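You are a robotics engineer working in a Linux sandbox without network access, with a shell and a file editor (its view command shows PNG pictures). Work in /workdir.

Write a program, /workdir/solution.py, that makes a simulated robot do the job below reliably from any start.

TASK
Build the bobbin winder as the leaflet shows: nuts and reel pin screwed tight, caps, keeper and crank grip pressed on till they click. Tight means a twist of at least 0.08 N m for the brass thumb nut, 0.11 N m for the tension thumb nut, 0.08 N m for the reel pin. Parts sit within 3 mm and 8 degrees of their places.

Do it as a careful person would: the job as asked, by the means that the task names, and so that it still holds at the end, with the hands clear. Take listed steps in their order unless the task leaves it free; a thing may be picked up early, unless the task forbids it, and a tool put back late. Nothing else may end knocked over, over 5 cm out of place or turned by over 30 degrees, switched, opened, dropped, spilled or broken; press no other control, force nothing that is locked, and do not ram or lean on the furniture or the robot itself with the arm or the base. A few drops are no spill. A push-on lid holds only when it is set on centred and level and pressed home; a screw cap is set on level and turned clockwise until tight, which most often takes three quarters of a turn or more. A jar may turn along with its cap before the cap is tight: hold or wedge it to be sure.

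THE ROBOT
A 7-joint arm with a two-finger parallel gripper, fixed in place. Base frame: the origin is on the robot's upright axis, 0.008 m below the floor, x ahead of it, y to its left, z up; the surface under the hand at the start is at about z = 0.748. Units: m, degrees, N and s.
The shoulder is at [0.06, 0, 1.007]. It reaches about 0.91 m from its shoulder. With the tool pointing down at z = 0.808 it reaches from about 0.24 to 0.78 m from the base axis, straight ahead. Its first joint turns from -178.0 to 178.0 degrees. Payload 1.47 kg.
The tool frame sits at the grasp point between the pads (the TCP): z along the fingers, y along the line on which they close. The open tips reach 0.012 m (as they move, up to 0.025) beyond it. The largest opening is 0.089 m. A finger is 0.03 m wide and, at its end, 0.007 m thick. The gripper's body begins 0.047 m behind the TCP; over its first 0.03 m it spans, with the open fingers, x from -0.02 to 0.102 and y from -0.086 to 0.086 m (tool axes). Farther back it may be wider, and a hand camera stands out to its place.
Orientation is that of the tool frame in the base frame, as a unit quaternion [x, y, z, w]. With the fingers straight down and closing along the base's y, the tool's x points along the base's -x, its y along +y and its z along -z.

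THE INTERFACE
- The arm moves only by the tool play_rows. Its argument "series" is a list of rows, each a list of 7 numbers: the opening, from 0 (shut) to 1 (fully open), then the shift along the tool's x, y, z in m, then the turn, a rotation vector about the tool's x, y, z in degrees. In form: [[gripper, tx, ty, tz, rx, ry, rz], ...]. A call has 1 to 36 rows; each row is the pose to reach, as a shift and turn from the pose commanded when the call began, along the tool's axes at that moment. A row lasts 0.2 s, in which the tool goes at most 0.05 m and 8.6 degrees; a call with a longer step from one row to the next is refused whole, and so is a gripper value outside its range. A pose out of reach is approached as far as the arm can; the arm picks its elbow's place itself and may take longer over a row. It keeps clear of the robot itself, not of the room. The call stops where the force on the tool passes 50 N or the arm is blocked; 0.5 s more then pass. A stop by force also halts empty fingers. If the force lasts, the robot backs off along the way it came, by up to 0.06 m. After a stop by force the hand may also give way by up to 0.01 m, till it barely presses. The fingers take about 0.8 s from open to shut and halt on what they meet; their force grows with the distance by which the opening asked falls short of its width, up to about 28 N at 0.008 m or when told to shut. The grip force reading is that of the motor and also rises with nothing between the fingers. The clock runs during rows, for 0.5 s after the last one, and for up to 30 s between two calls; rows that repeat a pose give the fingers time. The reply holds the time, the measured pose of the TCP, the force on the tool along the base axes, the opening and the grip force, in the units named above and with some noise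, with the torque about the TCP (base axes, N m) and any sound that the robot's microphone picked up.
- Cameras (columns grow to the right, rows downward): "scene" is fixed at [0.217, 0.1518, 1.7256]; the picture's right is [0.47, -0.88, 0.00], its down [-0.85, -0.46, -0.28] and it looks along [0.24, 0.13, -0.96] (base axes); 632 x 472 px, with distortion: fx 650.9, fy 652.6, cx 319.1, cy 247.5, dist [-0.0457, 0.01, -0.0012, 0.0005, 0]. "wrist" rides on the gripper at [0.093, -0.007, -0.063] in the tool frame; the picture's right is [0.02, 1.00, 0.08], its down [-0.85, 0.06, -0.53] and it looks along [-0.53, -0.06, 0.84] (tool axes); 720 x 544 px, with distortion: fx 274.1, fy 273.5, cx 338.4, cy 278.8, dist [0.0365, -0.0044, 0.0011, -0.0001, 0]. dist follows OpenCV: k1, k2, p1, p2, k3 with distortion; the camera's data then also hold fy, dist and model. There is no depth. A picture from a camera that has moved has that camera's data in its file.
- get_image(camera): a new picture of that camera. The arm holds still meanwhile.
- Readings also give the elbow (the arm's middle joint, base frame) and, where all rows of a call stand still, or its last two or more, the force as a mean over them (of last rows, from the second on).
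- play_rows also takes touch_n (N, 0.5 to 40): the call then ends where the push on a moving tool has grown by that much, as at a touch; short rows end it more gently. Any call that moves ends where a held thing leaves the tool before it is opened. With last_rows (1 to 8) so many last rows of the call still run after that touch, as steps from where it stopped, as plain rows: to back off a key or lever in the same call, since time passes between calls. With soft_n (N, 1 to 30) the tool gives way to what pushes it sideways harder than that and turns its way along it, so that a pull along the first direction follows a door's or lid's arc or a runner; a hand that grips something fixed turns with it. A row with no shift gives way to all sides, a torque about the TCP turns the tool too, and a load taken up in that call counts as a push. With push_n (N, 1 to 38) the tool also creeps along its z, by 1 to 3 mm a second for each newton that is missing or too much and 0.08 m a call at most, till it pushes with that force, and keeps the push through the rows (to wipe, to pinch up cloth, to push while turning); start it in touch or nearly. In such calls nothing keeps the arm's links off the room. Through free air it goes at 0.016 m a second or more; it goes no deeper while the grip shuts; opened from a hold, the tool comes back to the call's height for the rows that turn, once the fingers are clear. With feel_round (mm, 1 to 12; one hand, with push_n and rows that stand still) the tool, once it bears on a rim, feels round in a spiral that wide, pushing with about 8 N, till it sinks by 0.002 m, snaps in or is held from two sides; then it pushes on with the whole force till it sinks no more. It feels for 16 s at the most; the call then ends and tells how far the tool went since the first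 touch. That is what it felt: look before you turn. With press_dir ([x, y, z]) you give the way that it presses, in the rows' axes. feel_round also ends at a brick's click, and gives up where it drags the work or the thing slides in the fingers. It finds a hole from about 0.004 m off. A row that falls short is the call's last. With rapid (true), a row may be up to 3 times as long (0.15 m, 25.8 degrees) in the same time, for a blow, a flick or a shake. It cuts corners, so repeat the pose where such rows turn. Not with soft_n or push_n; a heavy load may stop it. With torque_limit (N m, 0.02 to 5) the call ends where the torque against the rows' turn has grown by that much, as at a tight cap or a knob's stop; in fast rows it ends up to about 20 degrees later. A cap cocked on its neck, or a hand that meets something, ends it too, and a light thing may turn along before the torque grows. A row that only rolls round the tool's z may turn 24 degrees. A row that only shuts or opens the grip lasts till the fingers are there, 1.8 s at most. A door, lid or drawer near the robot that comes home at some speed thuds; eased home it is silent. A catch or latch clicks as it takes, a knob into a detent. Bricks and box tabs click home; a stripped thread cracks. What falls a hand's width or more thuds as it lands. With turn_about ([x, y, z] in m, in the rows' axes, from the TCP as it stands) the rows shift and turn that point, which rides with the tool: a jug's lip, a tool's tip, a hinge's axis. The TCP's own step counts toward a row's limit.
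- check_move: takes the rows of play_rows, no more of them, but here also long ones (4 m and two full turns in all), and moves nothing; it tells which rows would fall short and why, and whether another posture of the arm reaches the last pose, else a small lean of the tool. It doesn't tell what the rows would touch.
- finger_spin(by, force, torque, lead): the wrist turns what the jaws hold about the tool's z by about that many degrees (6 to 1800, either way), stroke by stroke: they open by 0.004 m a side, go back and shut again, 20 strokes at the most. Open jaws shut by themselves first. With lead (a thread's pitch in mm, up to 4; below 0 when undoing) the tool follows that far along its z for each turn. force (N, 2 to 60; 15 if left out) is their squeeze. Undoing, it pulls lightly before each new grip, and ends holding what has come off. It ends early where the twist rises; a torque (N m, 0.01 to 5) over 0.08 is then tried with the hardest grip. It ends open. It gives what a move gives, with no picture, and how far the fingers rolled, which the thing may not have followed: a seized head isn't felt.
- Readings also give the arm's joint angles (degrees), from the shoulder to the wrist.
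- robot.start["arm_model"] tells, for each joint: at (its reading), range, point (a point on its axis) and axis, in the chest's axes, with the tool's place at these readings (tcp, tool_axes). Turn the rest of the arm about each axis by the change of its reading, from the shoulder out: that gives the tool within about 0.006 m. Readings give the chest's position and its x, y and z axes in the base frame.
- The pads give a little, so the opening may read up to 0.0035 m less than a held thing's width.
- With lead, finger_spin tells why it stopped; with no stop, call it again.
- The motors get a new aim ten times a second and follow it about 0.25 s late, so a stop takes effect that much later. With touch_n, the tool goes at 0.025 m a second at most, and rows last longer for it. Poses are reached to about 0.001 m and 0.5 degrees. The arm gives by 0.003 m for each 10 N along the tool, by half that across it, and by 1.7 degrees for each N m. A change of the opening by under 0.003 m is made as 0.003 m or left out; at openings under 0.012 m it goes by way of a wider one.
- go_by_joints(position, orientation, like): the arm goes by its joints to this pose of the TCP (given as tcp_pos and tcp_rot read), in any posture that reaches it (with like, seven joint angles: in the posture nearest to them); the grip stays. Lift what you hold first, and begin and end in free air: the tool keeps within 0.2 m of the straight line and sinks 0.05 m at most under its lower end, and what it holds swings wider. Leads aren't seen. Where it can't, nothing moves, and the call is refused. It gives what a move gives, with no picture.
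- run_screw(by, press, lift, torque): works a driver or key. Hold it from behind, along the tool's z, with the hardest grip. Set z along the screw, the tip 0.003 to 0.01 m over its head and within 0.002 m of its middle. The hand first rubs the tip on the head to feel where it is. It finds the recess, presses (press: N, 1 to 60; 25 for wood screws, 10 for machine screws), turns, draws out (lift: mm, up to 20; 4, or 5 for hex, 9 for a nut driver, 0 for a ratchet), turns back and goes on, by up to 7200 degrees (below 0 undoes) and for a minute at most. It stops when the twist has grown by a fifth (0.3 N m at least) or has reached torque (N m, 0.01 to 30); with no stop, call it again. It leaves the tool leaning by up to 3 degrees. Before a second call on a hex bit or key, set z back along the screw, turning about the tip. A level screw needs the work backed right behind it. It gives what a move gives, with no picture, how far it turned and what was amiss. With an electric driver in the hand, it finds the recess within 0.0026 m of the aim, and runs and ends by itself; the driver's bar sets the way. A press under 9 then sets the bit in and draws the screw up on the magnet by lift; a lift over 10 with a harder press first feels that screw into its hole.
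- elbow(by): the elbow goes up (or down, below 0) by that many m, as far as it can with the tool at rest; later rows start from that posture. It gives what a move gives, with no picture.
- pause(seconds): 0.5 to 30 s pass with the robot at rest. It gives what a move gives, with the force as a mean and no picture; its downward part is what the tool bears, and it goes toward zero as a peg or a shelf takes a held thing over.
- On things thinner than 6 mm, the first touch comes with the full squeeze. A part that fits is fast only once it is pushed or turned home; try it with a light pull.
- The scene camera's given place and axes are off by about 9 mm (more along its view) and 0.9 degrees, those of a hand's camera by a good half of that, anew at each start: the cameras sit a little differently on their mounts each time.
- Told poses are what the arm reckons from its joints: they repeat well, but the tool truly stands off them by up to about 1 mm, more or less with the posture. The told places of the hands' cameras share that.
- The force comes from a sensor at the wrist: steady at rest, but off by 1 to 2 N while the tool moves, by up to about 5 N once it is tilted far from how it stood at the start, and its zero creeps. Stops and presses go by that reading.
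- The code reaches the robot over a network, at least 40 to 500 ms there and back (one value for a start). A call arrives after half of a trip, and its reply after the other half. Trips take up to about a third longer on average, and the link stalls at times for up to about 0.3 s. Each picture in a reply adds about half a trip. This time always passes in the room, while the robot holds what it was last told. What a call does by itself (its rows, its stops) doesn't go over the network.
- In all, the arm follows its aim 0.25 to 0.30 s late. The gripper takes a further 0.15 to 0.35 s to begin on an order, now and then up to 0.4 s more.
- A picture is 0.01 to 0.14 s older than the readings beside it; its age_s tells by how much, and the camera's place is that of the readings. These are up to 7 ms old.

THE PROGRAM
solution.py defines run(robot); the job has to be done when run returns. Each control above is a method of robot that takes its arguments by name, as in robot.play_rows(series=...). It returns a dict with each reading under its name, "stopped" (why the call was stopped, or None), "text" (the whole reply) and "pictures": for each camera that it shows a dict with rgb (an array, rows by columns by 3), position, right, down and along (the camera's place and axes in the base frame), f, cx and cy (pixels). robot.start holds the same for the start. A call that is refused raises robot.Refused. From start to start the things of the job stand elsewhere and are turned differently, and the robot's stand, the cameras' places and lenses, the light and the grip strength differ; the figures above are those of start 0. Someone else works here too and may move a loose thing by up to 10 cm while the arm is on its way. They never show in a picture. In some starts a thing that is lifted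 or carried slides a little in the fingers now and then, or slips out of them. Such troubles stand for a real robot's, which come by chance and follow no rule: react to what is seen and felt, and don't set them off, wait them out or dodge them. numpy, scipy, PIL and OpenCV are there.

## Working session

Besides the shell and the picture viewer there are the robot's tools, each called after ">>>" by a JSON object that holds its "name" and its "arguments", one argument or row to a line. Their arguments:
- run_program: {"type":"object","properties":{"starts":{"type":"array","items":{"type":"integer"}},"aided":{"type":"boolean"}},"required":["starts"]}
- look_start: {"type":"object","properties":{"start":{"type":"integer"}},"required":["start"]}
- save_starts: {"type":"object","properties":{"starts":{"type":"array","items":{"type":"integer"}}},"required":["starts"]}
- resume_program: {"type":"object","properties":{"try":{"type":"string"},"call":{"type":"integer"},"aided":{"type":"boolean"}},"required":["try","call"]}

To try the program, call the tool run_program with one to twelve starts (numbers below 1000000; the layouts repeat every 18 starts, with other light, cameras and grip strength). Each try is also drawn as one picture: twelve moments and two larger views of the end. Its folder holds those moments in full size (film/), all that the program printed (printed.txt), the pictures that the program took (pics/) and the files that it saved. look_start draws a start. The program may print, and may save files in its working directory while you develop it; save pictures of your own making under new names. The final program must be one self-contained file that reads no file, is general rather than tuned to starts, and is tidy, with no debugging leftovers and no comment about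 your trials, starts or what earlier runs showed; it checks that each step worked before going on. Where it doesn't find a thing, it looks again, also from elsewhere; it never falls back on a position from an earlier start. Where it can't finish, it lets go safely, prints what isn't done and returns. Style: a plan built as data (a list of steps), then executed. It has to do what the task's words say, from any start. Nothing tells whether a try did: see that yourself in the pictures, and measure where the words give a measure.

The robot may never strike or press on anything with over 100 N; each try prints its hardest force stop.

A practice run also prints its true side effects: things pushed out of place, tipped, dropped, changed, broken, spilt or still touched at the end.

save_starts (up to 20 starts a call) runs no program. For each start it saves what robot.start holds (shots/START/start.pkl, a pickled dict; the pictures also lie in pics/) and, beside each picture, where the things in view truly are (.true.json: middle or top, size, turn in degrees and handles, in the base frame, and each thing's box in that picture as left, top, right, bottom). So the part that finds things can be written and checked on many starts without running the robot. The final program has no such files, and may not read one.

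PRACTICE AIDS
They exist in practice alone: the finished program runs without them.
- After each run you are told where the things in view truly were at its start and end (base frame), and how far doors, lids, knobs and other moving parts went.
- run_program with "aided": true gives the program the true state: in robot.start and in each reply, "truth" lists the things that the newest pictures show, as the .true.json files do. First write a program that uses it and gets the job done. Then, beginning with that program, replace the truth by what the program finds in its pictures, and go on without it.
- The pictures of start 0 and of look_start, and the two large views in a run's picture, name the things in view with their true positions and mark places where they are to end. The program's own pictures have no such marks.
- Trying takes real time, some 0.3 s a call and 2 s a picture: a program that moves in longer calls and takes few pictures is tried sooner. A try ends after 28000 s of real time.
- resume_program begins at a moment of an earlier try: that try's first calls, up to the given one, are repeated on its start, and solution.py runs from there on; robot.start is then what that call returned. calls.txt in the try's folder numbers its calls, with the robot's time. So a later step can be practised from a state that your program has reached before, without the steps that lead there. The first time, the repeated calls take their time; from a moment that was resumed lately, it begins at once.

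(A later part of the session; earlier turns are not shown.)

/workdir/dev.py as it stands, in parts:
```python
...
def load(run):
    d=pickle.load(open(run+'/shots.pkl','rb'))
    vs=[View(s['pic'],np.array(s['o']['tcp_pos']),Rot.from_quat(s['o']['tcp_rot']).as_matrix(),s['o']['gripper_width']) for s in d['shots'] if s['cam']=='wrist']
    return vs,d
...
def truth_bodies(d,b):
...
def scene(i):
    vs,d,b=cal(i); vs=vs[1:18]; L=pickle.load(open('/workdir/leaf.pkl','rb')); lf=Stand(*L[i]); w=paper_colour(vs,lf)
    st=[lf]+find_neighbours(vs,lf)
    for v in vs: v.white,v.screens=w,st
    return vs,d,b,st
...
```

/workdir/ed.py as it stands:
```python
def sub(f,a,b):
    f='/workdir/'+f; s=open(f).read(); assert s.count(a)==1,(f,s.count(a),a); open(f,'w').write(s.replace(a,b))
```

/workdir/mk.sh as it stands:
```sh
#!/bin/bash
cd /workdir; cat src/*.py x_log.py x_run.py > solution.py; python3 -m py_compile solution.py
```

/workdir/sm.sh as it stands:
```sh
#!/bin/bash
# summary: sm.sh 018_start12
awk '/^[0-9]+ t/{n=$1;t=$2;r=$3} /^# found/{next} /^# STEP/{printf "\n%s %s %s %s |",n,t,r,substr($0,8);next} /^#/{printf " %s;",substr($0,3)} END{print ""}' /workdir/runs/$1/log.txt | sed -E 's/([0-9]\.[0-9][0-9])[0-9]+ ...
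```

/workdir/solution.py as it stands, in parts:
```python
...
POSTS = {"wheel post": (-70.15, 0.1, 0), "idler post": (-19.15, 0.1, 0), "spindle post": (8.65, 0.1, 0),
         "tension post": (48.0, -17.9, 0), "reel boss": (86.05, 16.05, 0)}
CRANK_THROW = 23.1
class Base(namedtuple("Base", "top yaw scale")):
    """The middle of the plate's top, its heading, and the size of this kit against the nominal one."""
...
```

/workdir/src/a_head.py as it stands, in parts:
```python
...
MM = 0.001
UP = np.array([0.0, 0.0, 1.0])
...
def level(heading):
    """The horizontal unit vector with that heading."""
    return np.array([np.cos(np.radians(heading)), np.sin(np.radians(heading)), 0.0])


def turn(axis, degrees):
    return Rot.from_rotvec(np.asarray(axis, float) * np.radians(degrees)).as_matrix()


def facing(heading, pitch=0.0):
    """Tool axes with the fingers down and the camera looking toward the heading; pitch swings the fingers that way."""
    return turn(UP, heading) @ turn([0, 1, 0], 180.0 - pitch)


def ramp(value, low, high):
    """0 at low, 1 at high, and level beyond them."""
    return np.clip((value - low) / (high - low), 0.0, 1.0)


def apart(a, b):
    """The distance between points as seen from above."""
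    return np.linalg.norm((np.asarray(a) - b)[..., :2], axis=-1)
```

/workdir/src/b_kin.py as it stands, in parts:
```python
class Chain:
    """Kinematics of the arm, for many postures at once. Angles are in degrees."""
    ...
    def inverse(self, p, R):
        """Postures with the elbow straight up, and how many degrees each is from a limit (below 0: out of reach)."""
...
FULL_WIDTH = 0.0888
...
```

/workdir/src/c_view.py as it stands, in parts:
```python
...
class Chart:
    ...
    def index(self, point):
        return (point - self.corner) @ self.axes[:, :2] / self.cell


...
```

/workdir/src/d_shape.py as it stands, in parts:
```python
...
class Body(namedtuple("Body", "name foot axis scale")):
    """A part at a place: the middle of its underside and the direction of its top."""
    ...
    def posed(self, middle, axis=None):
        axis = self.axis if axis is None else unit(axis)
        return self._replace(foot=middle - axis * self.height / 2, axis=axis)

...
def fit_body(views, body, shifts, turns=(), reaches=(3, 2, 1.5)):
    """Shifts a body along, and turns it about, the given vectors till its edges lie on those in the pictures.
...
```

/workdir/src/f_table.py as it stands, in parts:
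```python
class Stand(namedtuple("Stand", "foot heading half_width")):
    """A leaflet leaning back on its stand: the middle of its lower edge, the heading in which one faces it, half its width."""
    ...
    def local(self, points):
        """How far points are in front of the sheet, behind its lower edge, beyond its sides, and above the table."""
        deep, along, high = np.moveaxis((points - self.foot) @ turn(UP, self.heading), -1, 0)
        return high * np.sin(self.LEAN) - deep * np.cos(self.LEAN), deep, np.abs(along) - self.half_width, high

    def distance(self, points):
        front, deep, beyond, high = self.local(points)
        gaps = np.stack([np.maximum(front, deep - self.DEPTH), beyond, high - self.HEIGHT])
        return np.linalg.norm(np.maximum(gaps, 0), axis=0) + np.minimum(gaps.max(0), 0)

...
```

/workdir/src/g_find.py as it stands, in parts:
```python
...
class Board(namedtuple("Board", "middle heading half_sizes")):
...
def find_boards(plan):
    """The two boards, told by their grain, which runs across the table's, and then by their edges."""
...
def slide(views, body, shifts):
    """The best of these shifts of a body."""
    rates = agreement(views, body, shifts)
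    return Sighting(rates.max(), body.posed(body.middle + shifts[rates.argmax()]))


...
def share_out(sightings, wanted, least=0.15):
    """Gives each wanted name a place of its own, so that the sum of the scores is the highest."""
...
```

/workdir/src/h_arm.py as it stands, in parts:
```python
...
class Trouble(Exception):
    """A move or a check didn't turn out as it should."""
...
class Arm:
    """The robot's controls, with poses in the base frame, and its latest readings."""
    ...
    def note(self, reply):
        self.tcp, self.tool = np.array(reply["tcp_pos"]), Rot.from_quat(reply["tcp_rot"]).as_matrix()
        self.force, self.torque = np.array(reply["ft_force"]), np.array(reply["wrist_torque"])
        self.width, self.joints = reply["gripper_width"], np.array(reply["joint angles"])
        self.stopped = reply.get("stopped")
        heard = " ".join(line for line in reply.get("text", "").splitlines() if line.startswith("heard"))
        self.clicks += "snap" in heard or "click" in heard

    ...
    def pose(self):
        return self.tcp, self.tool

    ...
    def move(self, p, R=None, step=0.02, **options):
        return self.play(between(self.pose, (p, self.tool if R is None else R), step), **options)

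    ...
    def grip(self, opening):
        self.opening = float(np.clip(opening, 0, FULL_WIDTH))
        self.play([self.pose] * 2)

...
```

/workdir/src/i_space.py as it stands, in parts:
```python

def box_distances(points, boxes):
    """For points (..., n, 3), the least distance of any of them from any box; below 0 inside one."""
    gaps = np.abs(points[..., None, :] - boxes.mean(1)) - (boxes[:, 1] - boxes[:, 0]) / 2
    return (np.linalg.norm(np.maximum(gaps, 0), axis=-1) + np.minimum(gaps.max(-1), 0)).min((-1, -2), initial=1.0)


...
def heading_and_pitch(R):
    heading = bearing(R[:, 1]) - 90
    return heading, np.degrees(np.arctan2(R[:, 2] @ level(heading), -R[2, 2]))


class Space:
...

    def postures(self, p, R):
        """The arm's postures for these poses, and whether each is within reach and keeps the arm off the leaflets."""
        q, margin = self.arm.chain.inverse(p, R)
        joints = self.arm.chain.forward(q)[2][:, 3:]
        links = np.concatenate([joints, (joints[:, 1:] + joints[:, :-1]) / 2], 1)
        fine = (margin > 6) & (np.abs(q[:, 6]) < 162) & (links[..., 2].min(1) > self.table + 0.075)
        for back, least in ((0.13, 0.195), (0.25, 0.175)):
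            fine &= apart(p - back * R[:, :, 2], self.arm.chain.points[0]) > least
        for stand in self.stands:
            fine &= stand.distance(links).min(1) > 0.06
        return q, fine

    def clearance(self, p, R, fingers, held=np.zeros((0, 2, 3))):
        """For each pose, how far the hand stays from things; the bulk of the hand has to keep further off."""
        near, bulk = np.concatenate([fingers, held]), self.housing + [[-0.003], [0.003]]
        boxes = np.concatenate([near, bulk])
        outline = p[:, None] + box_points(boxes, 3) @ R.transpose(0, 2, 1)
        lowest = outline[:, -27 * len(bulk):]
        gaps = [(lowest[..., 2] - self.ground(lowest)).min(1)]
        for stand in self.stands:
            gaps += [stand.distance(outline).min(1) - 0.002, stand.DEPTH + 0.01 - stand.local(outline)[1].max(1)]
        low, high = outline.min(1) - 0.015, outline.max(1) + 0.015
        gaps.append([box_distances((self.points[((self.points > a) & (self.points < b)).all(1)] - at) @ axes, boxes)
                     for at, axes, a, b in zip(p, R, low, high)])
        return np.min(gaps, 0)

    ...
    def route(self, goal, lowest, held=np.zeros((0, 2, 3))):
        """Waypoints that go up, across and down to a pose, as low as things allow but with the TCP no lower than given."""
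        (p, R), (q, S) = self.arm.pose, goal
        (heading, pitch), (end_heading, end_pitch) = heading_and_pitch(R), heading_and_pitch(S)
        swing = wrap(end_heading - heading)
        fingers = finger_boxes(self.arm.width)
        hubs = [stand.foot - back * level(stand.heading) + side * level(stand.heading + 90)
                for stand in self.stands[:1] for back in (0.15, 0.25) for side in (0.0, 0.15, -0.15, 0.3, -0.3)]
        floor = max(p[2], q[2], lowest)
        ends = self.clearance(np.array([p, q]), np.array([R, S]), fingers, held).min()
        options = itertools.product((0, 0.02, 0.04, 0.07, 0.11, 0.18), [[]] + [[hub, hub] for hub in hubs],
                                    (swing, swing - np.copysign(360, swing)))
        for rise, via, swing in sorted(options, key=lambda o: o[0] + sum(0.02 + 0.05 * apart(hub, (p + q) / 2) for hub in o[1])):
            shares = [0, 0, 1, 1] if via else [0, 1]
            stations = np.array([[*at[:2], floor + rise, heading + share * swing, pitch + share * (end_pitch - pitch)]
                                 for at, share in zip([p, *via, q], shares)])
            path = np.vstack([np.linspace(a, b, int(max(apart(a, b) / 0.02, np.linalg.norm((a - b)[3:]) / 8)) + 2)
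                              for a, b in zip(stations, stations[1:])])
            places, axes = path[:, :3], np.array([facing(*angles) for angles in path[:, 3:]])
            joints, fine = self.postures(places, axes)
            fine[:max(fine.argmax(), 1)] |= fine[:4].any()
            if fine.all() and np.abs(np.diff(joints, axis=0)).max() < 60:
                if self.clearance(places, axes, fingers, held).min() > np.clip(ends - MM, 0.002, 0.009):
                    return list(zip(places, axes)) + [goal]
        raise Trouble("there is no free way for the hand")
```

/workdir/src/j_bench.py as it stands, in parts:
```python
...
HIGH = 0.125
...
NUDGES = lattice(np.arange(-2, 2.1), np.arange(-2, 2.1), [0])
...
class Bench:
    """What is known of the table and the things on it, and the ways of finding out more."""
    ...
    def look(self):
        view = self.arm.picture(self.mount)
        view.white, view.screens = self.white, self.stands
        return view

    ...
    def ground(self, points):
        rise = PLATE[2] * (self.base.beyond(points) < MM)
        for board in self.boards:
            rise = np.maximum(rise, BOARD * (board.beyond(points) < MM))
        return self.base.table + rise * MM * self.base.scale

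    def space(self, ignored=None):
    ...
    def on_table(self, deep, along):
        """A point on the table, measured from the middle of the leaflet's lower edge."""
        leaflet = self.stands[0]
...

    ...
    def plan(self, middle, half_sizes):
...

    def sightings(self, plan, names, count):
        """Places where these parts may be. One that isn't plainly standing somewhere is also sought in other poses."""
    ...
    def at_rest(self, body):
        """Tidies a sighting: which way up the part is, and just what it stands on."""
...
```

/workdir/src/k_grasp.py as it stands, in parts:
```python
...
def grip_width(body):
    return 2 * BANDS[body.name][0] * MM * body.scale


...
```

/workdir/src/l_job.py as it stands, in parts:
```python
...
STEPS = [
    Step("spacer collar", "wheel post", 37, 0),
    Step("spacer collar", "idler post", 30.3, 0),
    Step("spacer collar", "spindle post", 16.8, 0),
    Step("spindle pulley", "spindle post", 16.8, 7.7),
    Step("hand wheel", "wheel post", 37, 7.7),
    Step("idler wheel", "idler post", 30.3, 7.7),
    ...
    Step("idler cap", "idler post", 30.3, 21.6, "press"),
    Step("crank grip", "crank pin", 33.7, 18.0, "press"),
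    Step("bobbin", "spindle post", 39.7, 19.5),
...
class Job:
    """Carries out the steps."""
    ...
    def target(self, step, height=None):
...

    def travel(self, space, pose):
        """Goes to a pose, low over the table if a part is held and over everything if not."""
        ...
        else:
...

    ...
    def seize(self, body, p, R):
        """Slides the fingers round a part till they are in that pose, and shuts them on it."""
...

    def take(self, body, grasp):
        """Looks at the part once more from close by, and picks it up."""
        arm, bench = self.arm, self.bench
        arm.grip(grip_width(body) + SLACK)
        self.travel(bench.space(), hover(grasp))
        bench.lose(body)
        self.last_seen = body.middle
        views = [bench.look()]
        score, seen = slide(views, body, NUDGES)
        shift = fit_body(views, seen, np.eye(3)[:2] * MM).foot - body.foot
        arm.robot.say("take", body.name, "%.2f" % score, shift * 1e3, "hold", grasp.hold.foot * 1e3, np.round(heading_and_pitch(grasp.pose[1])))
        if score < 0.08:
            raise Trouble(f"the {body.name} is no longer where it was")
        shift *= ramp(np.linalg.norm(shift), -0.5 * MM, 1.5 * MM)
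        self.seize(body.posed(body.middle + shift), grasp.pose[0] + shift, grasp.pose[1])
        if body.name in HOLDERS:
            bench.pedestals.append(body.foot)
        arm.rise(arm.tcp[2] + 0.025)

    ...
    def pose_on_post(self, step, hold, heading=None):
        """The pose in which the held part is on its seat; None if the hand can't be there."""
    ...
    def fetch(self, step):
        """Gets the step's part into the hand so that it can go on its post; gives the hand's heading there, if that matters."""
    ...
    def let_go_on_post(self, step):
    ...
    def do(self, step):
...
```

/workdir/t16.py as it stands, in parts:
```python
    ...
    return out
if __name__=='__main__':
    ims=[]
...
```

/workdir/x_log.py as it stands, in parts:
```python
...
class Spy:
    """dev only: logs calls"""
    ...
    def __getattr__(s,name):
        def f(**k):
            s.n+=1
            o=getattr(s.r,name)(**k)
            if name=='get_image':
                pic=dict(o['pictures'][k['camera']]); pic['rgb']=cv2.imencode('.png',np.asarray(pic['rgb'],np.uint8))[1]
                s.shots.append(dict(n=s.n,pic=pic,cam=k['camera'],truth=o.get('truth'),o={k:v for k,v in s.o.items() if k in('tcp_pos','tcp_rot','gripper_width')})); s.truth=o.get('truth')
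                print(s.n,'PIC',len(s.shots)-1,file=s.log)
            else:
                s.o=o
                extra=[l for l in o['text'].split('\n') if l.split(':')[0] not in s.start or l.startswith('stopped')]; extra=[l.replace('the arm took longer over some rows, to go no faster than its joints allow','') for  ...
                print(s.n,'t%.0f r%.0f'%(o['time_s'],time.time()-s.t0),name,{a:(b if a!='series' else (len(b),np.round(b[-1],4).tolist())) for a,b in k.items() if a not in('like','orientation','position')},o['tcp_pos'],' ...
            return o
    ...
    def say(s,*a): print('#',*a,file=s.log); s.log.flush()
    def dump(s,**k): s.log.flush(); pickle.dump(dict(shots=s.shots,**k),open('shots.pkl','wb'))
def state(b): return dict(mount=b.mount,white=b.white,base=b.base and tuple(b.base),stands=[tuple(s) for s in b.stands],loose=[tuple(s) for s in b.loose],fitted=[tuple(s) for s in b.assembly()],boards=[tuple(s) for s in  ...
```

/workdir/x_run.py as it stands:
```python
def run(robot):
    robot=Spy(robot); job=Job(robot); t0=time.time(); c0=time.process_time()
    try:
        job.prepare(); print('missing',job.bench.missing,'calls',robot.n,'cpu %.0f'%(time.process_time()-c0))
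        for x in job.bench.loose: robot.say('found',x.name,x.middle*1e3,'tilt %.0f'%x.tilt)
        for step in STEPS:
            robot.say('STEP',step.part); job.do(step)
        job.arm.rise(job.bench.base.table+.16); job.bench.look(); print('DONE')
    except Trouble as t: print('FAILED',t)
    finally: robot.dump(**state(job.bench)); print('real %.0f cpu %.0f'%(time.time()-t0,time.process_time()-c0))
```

View /workdir/v/a.png

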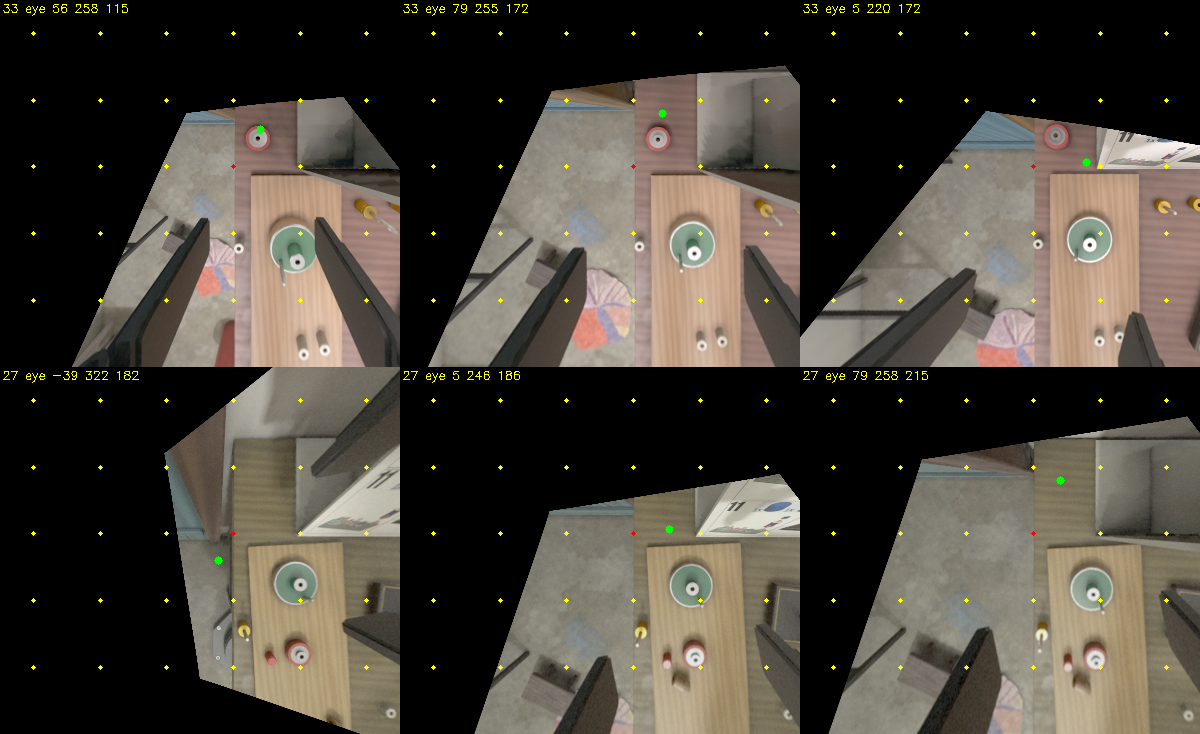

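```bash
cd /workdir
python3 - <<'E'
from ed import sub
sub('src/i_space.py','''        for stand in self.stands:
            fine &= stand.distance(links).min(1) > 0.06
        return q, fine
''','''        return q, fine & (self.from_tall_things(links).min(1) > 0.055)
''')
sub('src/i_space.py','''        gaps = [(lowest[..., 2] - self.ground(lowest)).min(1)]
        for stand in self.stands:
            gaps += [stand.distance(outline).min(1) - 0.002, stand.DEPTH + 0.01 - stand.local(outline)[1].max(1)]
''','''        gaps = [(lowest[..., 2] - self.ground(lowest)).min(1), self.from_tall_things(outline).min(1)]
''')
sub('src/i_space.py','''    def postures(self, p, R):
        """The arm's postures for these poses, and whether each is within reach and keeps the arm off the leaflets."""''','''    def from_tall_things(self, points):
        """How far points are from the leaflets, from the wall, and from whatever stands out from it past the table's end."""
        spot = ((points - self.stands[0].foot) @ turn(UP, self.stands[0].heading))[..., None, :2]
        walls = (WALLS - spot).max(-1).min(-1)
        return np.min([walls] + [stand.distance(points) for stand in self.stands], 0)

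    def postures(self, p, R):
        """The arm's postures for these poses, and whether each is within reach and keeps the arm clear."""''')
sub('src/i_space.py','''def box_distances(points, boxes):''','''# Corners, behind and left of the middle of the leaflet's lower edge, beyond which the arm doesn't go.
WALLS = np.array([(0.146, -9.0), (0.096, 0.306), (0.030, 0.420)])


def box_distances(points, boxes):''')
sub('x_log.py',"o['tcp_pos'],'F'","o['tcp_pos'],'h%.0f p%.0f'%heading_and_pitch(Rot.from_quat(o['tcp_rot']).as_matrix()),'F'")
sub('x_log.py',"boards=[tuple(s) for s in b.boards])","boards=[tuple(s) for s in b.boards],built=b.built,pedestals=b.pedestals,missing=b.missing)")
sub('x_run.py',"robot.say('STEP',step.part); job.do(step)","robot.say('STEP',step.part); states.append(copy.deepcopy(dict(state(job.bench),n=robot.n))); job.do(step)")
sub('x_run.py',"robot=Spy(robot);","states=[]; robot=Spy(robot);")
sub('x_run.py',"robot.dump(**","robot.dump(states=states,**")
E
sed -n 33,90p src/f_table.py; ls shots/ shots/18
```

```text
    def steps(heading, ahead, along):
        line = middle + np.multiply.outer(ahead, level(heading))[..., None, :] + np.outer(along, level(heading + 90))
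        paper, wood = (ndimage.map_coordinates(pale, np.moveaxis(chart.index(line + d * level(heading)), -1, 0), order=1)
                       for d in (3 * MM, -3 * MM))
        return np.clip(np.nan_to_num(paper - wood), 0, None)

    return steps


def best_run(flags):
    """The ends of the stretch in which true flags outnumber false ones the most."""
    gain = np.cumsum(np.where(flags, 1, -1))
    return np.unravel_index(np.triu(gain[None] - gain[:, None]).argmax(), (len(gain),) * 2)


def find_leaflet(views, base):
    """The leaflet's lower edge: a long straight step from table to paper that all views put at the same place."""
    origin = np.r_[base.top[:2], base.table]
    steps = paper_edges(views, origin, 0.42)
    aheads, along = np.arange(0.05, 0.34, 2 * MM), np.arange(-0.25, 0.25, 5 * MM)
    headings = bearing(origin) + np.arange(-80, 80, 0.5)
    scores = np.array([np.sqrt(steps(heading, aheads, along)).mean(1) for heading in headings])
    i, j = np.unravel_index(ndimage.gaussian_filter(scores, 1).argmax(), scores.shape)
    along = np.arange(-0.34, 0.34, MM)
    step = steps(headings[i], aheads[j], along)
    first, last = along[list(best_run(step > 0.3 * np.percentile(step, 75)))]
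    if not 0.3 < last - first < 0.5:
        return None
    return Stand(origin + aheads[j] * level(headings[i]) + (first + last) / 2 * level(headings[i] + 90),
                 headings[i], (last - first) / 2)


def find_neighbours(views, leaflet):
    """Other leaflets that stand in line with this one."""
    stands = []
    for side in (-1, 1):
        outward = side * level(leaflet.heading + 90)
        middle = leaflet.foot + (leaflet.half_width + 0.24) * outward
        aheads, along = np.arange(-0.03, 0.03, 2 * MM), np.arange(-0.19, 0.19, MM)
        steps = paper_edges(views, middle, 0.2)(leaflet.heading, aheads, side * along)
        j = np.sqrt(steps).mean(1).argmax()
        first, last = along[list(best_run(steps[j] > 25))]
        if last - first > 0.08:
            stands.append(Stand(middle + aheads[j] * level(leaflet.heading) + (first + 0.25) * outward, leaflet.heading, 0.25))
    return stands


def paper_colour(views, leaflet):
    margin = (leaflet.foot + 4 * MM * (UP + np.tan(Stand.LEAN) * level(leaflet.heading))
              + np.outer(np.linspace(-0.9, 0.9, 60) * leaflet.half_width, level(leaflet.heading + 90)))
    return np.median(np.vstack([colours[shown & (colours.max(1) < 250)]
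                                for colours, shown in (view.from_above(margin) for view in views)]), 0)
shots/:
0
1
10
11
12
13
14
15
16
17
18
2
3
31
36
4
49
5
6
7
8
9

shots/18:
pics
start.pkl
```

```bash
cd /workdir && cat > fake.py <<'E'
"""planning-only harness: python3 fake.py LAYOUT..."""
from dev import *
START=pickle.load(open('/workdir/shots/0/start.pkl','rb'))
class Fake:
    class Refused(Exception): pass
    def __init__(s,verbose=False): s.start=START; s.chain=Chain(START); s.p=np.array(START['tcp_pos']); s.R=Rot.from_quat(START['tcp_rot']).as_matrix(); s.w=FULL_WIDTH; s.rows=0; s.verbose=verbose
    def reply(s):
        q,_=s.chain.inverse(s.p,s.R)
        return dict(tcp_pos=s.p,tcp_rot=Rot.from_matrix(s.R).as_quat(),ft_force=[0,0,0],wrist_torque=[0,0,0],gripper_width=s.w,**{'joint angles':q[0]})
    def play_rows(s,series,**k):
        r=np.array(series[-1]); s.rows+=len(series)+4; s.p=s.p+s.R@r[1:4]; s.R=s.R@Rot.from_rotvec(r[4:],degrees=True).as_matrix(); s.w=r[0]*FULL_WIDTH; return s.reply()
    def elbow(s,by): return s.reply()
    def say(s,*a):
        if s.verbose: print('   #',*a)
class Dry(Job):
    def __init__(s,w,verbose=False):
        Job.__init__(s,Fake(verbose)); b=s.bench; s.notes=[]
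        b.base=Base(*w['base']); b.stands=[Stand(*t) for t in w['stands']]; b.boards=[Board(*t) for t in w['boards']]; b.loose=[Body(*t) for t in w['loose']]
        b.built=list(w.get('built',[])); b.pedestals=list(w.get('pedestals',[]))
        r=s.arm.robot; r.p=b.on_table(-.2,0)+HIGH*UP; r.R=facing(b.stands[0].heading+60); s.arm.note(r.reply())
    def locate(s,name):
        bodies=[b for b in s.bench.loose if b.name==name]
        if not bodies: raise Trouble('lost')
        return min(bodies,key=lambda body: body.tilt + apart(body.foot, s.bench.base.top))
    def shift_on_table(s,body): return np.zeros(3)
    def grips(s,body): s.arm.grip(grip_width(body)); return True
    def take(s,body,grasp):
        p=heading_and_pitch(grasp.pose[1])[1]
        if abs(p)>1 or body.tilt: s.notes.append('%s t%.0f p%.0f'%(body.name.split()[-1],body.tilt,p))
        Job.take(s,body,grasp)
    def set_down(s,pose,body): Job.set_down(s,pose,body); s.bench.loose.append(body); s.bench.missing.remove(body.name); s.notes.append('>%.0f'%body.tilt)
    def dry(s,step):
        h=s.fetch(step); pose=s.pose_on_post(step,s.hold,h); R=pose[1]
        s.travel(s.bench.space(),(s.target(step,step.entry+14).foot-R@s.hold.foot,R)); s.arm.move(*pose)
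        s.let_go_on_post(step); s.bench.built.append((step.part,s.local(step,step.seat)))
        if step.part=='hand wheel': s.bench.built.append(("crank pin", POSTS["wheel post"] + CRANK_THROW * level(0) + 17.7 * UP))
def test(w,tag):
    j=Dry(w); t=time.time(); bad=0
    for step in STEPS:
        try: j.dry(step)
        except Trouble as e:
            import traceback; bad+=1
            j.notes.append('**FAIL %s: %s @%s'%(step.part,e,'/'.join(f.name for f in traceback.extract_tb(e.__traceback__)[2:-1]))); j.hold=None
            r=j.arm.robot; b=j.bench; r.p=b.on_table(-.2,0)+HIGH*UP; r.R=facing(b.stands[0].heading+60); j.arm.note(r.reply())
    print(tag,'%.0fs'%(time.time()-t),j.arm.robot.rows,' '.join(j.notes),flush=True); return bad
def world(i): return pickle.load(open(f'/workdir/worlds/{i}.pkl','rb'))
if __name__=='__main__':
    for i in sys.argv[1:]: test(world(int(i)),i)
E
mkdir -p worlds; cat > t18.py <<'E'
from fake import *
for i in map(int,sys.argv[1:]):
    vs,d,base,st=scene(i); b=Bench(Arm(Fake())); b.base,b.stands,b.views,b.white=base,st,vs,vs[0].white
    b.views_round=lambda *a:[]
    b.missing=[s.part for s in STEPS]+['pin holder']; plan=b.plan(b.on_table(-0.11, 0), (0.27, 0.40)); b.boards=find_boards(plan)
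    for _,body in share_out(b.sightings(plan,b.missing,14),b.missing,.12): b.missing.remove(body.name); b.loose.append(b.at_rest(body))
    msg=[]
    for B,t in truth_bodies(d,base):
        if not any(x.name==B.name and apart(x.middle,B.middle)<.004 for x in b.loose):
            msg.append((B.name,t['tilt'])); b.loose=[x for x in b.loose if not(x.name==B.name and all(apart(x.middle,T.middle)>.004 for T,_ in truth_bodies(d,base) if T.name==B.name))]
            b.loose.append(B.posed(B.middle,level(t['yaw']+90) if t['tilt']>80 else UP))
    print(i,b.missing,msg,[(x.name,round(x.tilt)) for x in b.loose if x.tilt>0])
    pickle.dump(dict(base=tuple(base),stands=[tuple(s) for s in st],boards=[tuple(s) for s in b.boards],loose=[tuple(s) for s in b.loose]),open(f'worlds/{i}.pkl','wb'))
E
cat all.sh; python3 - <<'E'
from ed import sub
sub('src/l_job.py','''    def take(self, body, grasp):
        """Looks at the part once more from close by, and picks it up."""
''','''    def shift_on_table(self, body):
        """How far a part stands from where it was thought to, by a picture from close by."""
        view = self.bench.look()
        view.shade = 0.7
        score, seen = slide([view], body, NUDGES)
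        shift = fit_body([view], seen, np.eye(3)[:2] * MM).foot - body.foot
        self.arm.robot.say("seen %.2f" % score, shift[:2] * 1e3)
        if score < 0.1:
            raise Trouble(f"the {body.name} is no longer where it was")
        return shift * ramp(np.linalg.norm(shift), -0.5 * MM, 1.5 * MM)

    def take(self, body, grasp):
        """Looks at the part once more, and picks it up."""
''')
s=open('src/l_job.py').read()
a=s.index('        views = [bench.look()]\n        score, seen = slide(views, body, NUDGES)'); b=s.index('        self.seize(body.posed(')
s=s[:a]+'''        arm.robot.say("take", body.name, 0, "[] hold", grasp.hold.foot * 1e3, np.round(heading_and_pitch(grasp.pose[1])))
        shift = self.shift_on_table(body)
'''+s[b:]
open('src/l_job.py','w').write(s)
E
sed -i 's|s/take \[a-z \]+/take /g|s/take [a-z ]+ 0 \\[\\] hold/take/g|' sm.sh; time ./all.sh t18.py
```

```text
#!/bin/bash
export OMP_NUM_THREADS=1 OPENBLAS_NUM_THREADS=1
python3 $1 0 1 2 3 4 5 6 7 8 > /tmp/o1 2>&1 & python3 $1 9 10 11 12 13 14 15 16 17 > /tmp/o2 2>&1; wait; cat /tmp/o1 /tmp/o2
0 ['pin holder'] [] [('crank grip', 87)]
1 ['pin holder'] [('crank grip', 90)] [('idler cap', 89), ('crank grip', 90)]
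2 [] [] [('spacer collar', 43), ('crank grip', 89)]
3 [] [] [('crank grip', 88), ('reel cap', 34)]
4 [] [] [('crank grip', 85)]
5 [] [('tension spring', 0)] [('crank grip', 92)]
6 [] [] [('crank grip', 91)]
7 [] [] [('crank grip', 87)]
8 ['pin holder'] [] [('crank grip', 90), ('tension thumb nut', 42)]
9 [] [('crank grip', 90)] [('crank grip', 90)]
10 [] [] [('crank grip', 88)]
11 [] [] [('spacer collar', 42), ('hand wheel', 6), ('crank grip', 91)]
12 [] [] [('crank grip', 88)]
13 ['pin holder'] [] [('crank grip', 87)]
14 [] [('tension spring', 0)] [('crank grip', 89)]
15 [] [] [('crank grip', 85)]
16 [] [] [('crank grip', 90)]
17 [] [] [('crank grip', 95)]
real	2m55.059s
user	5m32.656s
sys	0m1.496s
```

```bash
cd /workdir && time ./all.sh fake.py | sed -e "s/there is no free way for the hand/NOWAY/g; s/the hand can't get at the [a-z ]*/NOGRASP /g"
```

```text
Traceback (most recent call last):
  File "/workdir/fake.py", line 48, in <module>
    for i in sys.argv[1:]: test(world(int(i)),i)
                           ~~~~^^^^^^^^^^^^^^^^^
  File "/workdir/fake.py", line 40, in test
    try: j.dry(step)
         ~~~~~^^^^^^
  File "/workdir/fake.py", line 33, in dry
    h=s.fetch(step); pose=s.pose_on_post(step,s.hold,h); R=pose[1]
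  File "/workdir/src/l_job.py", line 183, in fetch
    swing = bench.base.yaw - bench.crank_heading(self.views_of_wheel(body), body) if wheel else None
                                                 ~~~~~~~~~~~~~~~~~~~^^^^^^
  File "/workdir/src/l_job.py", line 193, in views_of_wheel
    return self.bench.views_round(wheel.at(15), 0.12, self.bench.stands[0].heading + np.array([-70, 70]))
           ~~~~~~~~~~~~~~~~~~~~~~^^^^^^^^^^^^^^^^^^^^^^^^^^^^^^^^^^^^^^^^^^^^^^^^^^^^^^^^^^^^^^^^^^^^^^^^
  File "/workdir/src/j_bench.py", line 129, in views_round
    return [view for heading in headings for view in self.view_of(target, distance, heading, 33)]
                                                     ~~~~~~~~~~~~^^^^^^^^^^^^^^^^^^^^^^^^^^^^^^^
  File "/workdir/src/j_bench.py", line 123, in view_of
    return [self.look()]
            ~~~~~~~~~^^
  File "/workdir/src/j_bench.py", line 30, in look
    view = self.arm.picture(self.mount)
  File "/workdir/src/h_arm.py", line 98, in picture
    return View(self.robot.get_image(camera="wrist")["pictures"]["wrist"], self.tcp, self.tool, self.width, mount)
                ^^^^^^^^^^^^^^^^^^^^
AttributeError: 'Fake' object has no attribute 'get_image'
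Traceback (most recent call last):
  File "/workdir/fake.py", line 48, in <module>
    for i in sys.argv[1:]: test(world(int(i)),i)
                           ~~~~^^^^^^^^^^^^^^^^^
  File "/workdir/fake.py", line 40, in test
    try: j.dry(step)
         ~~~~~^^^^^^
  File "/workdir/fake.py", line 33, in dry
    h=s.fetch(step); pose=s.pose_on_post(step,s.hold,h); R=pose[1]
  File "/workdir/src/l_job.py", line 183, in fetch
    swing = bench.base.yaw - bench.crank_heading(self.views_of_wheel(body), body) if wheel else None
                                                 ~~~~~~~~~~~~~~~~~~~^^^^^^
  File "/workdir/src/l_job.py", line 193, in views_of_wheel
    return self.bench.views_round(wheel.at(15), 0.12, self.bench.stands[0].heading + np.array([-70, 70]))
           ~~~~~~~~~~~~~~~~~~~~~~^^^^^^^^^^^^^^^^^^^^^^^^^^^^^^^^^^^^^^^^^^^^^^^^^^^^^^^^^^^^^^^^^^^^^^^^
  File "/workdir/src/j_bench.py", line 129, in views_round
    return [view for heading in headings for view in self.view_of(target, distance, heading, 33)]
                                                     ~~~~~~~~~~~~^^^^^^^^^^^^^^^^^^^^^^^^^^^^^^^
  File "/workdir/src/j_bench.py", line 123, in view_of
    return [self.look()]
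            ~~~~~~~~~^^
  File "/workdir/src/j_bench.py", line 30, in look
    view = self.arm.picture(self.mount)
  File "/workdir/src/h_arm.py", line 98, in picture
    return View(self.robot.get_image(camera="wrist")["pictures"]["wrist"], self.tcp, self.tool, self.width, mount)
                ^^^^^^^^^^^^^^^^^^^^
AttributeError: 'Fake' object has no attribute 'get_image'
real	0m2.665s
user	0m4.807s
sys	0m0.142s
```

```bash
cd /workdir && ls && wc -l src/*.py
```

```text
__pycache__
all.sh
cal.pkl
cal0.pkl
dev.py
ed.py
fake.py
leaf.pkl
lg.sh
mk.sh
mont.py
pics
runs
shots
sm.sh
solution.py
src
start0
t1.py
t10.py
t11.py
t12.py
t13.py
t14.py
t15.py
t16.py
t17.py
t18.py
t2.py
t3.py
t4.py
t5.py
t6.py
t7.py
t8.py
t9.py
tr.py
v
worlds
x0.npy
x_collect.py
x_exp1.py
x_exp2.py
x_log.py
x_run.py
    52 src/a_head.py
    69 src/b_kin.py
   135 src/c_view.py
   235 src/d_shape.py
   112 src/e_base.py
    84 src/f_table.py
   266 src/g_find.py
    98 src/h_arm.py
   105 src/i_space.py
   267 src/j_bench.py
    91 src/k_grasp.py
   436 src/l_job.py
  1950 total
```

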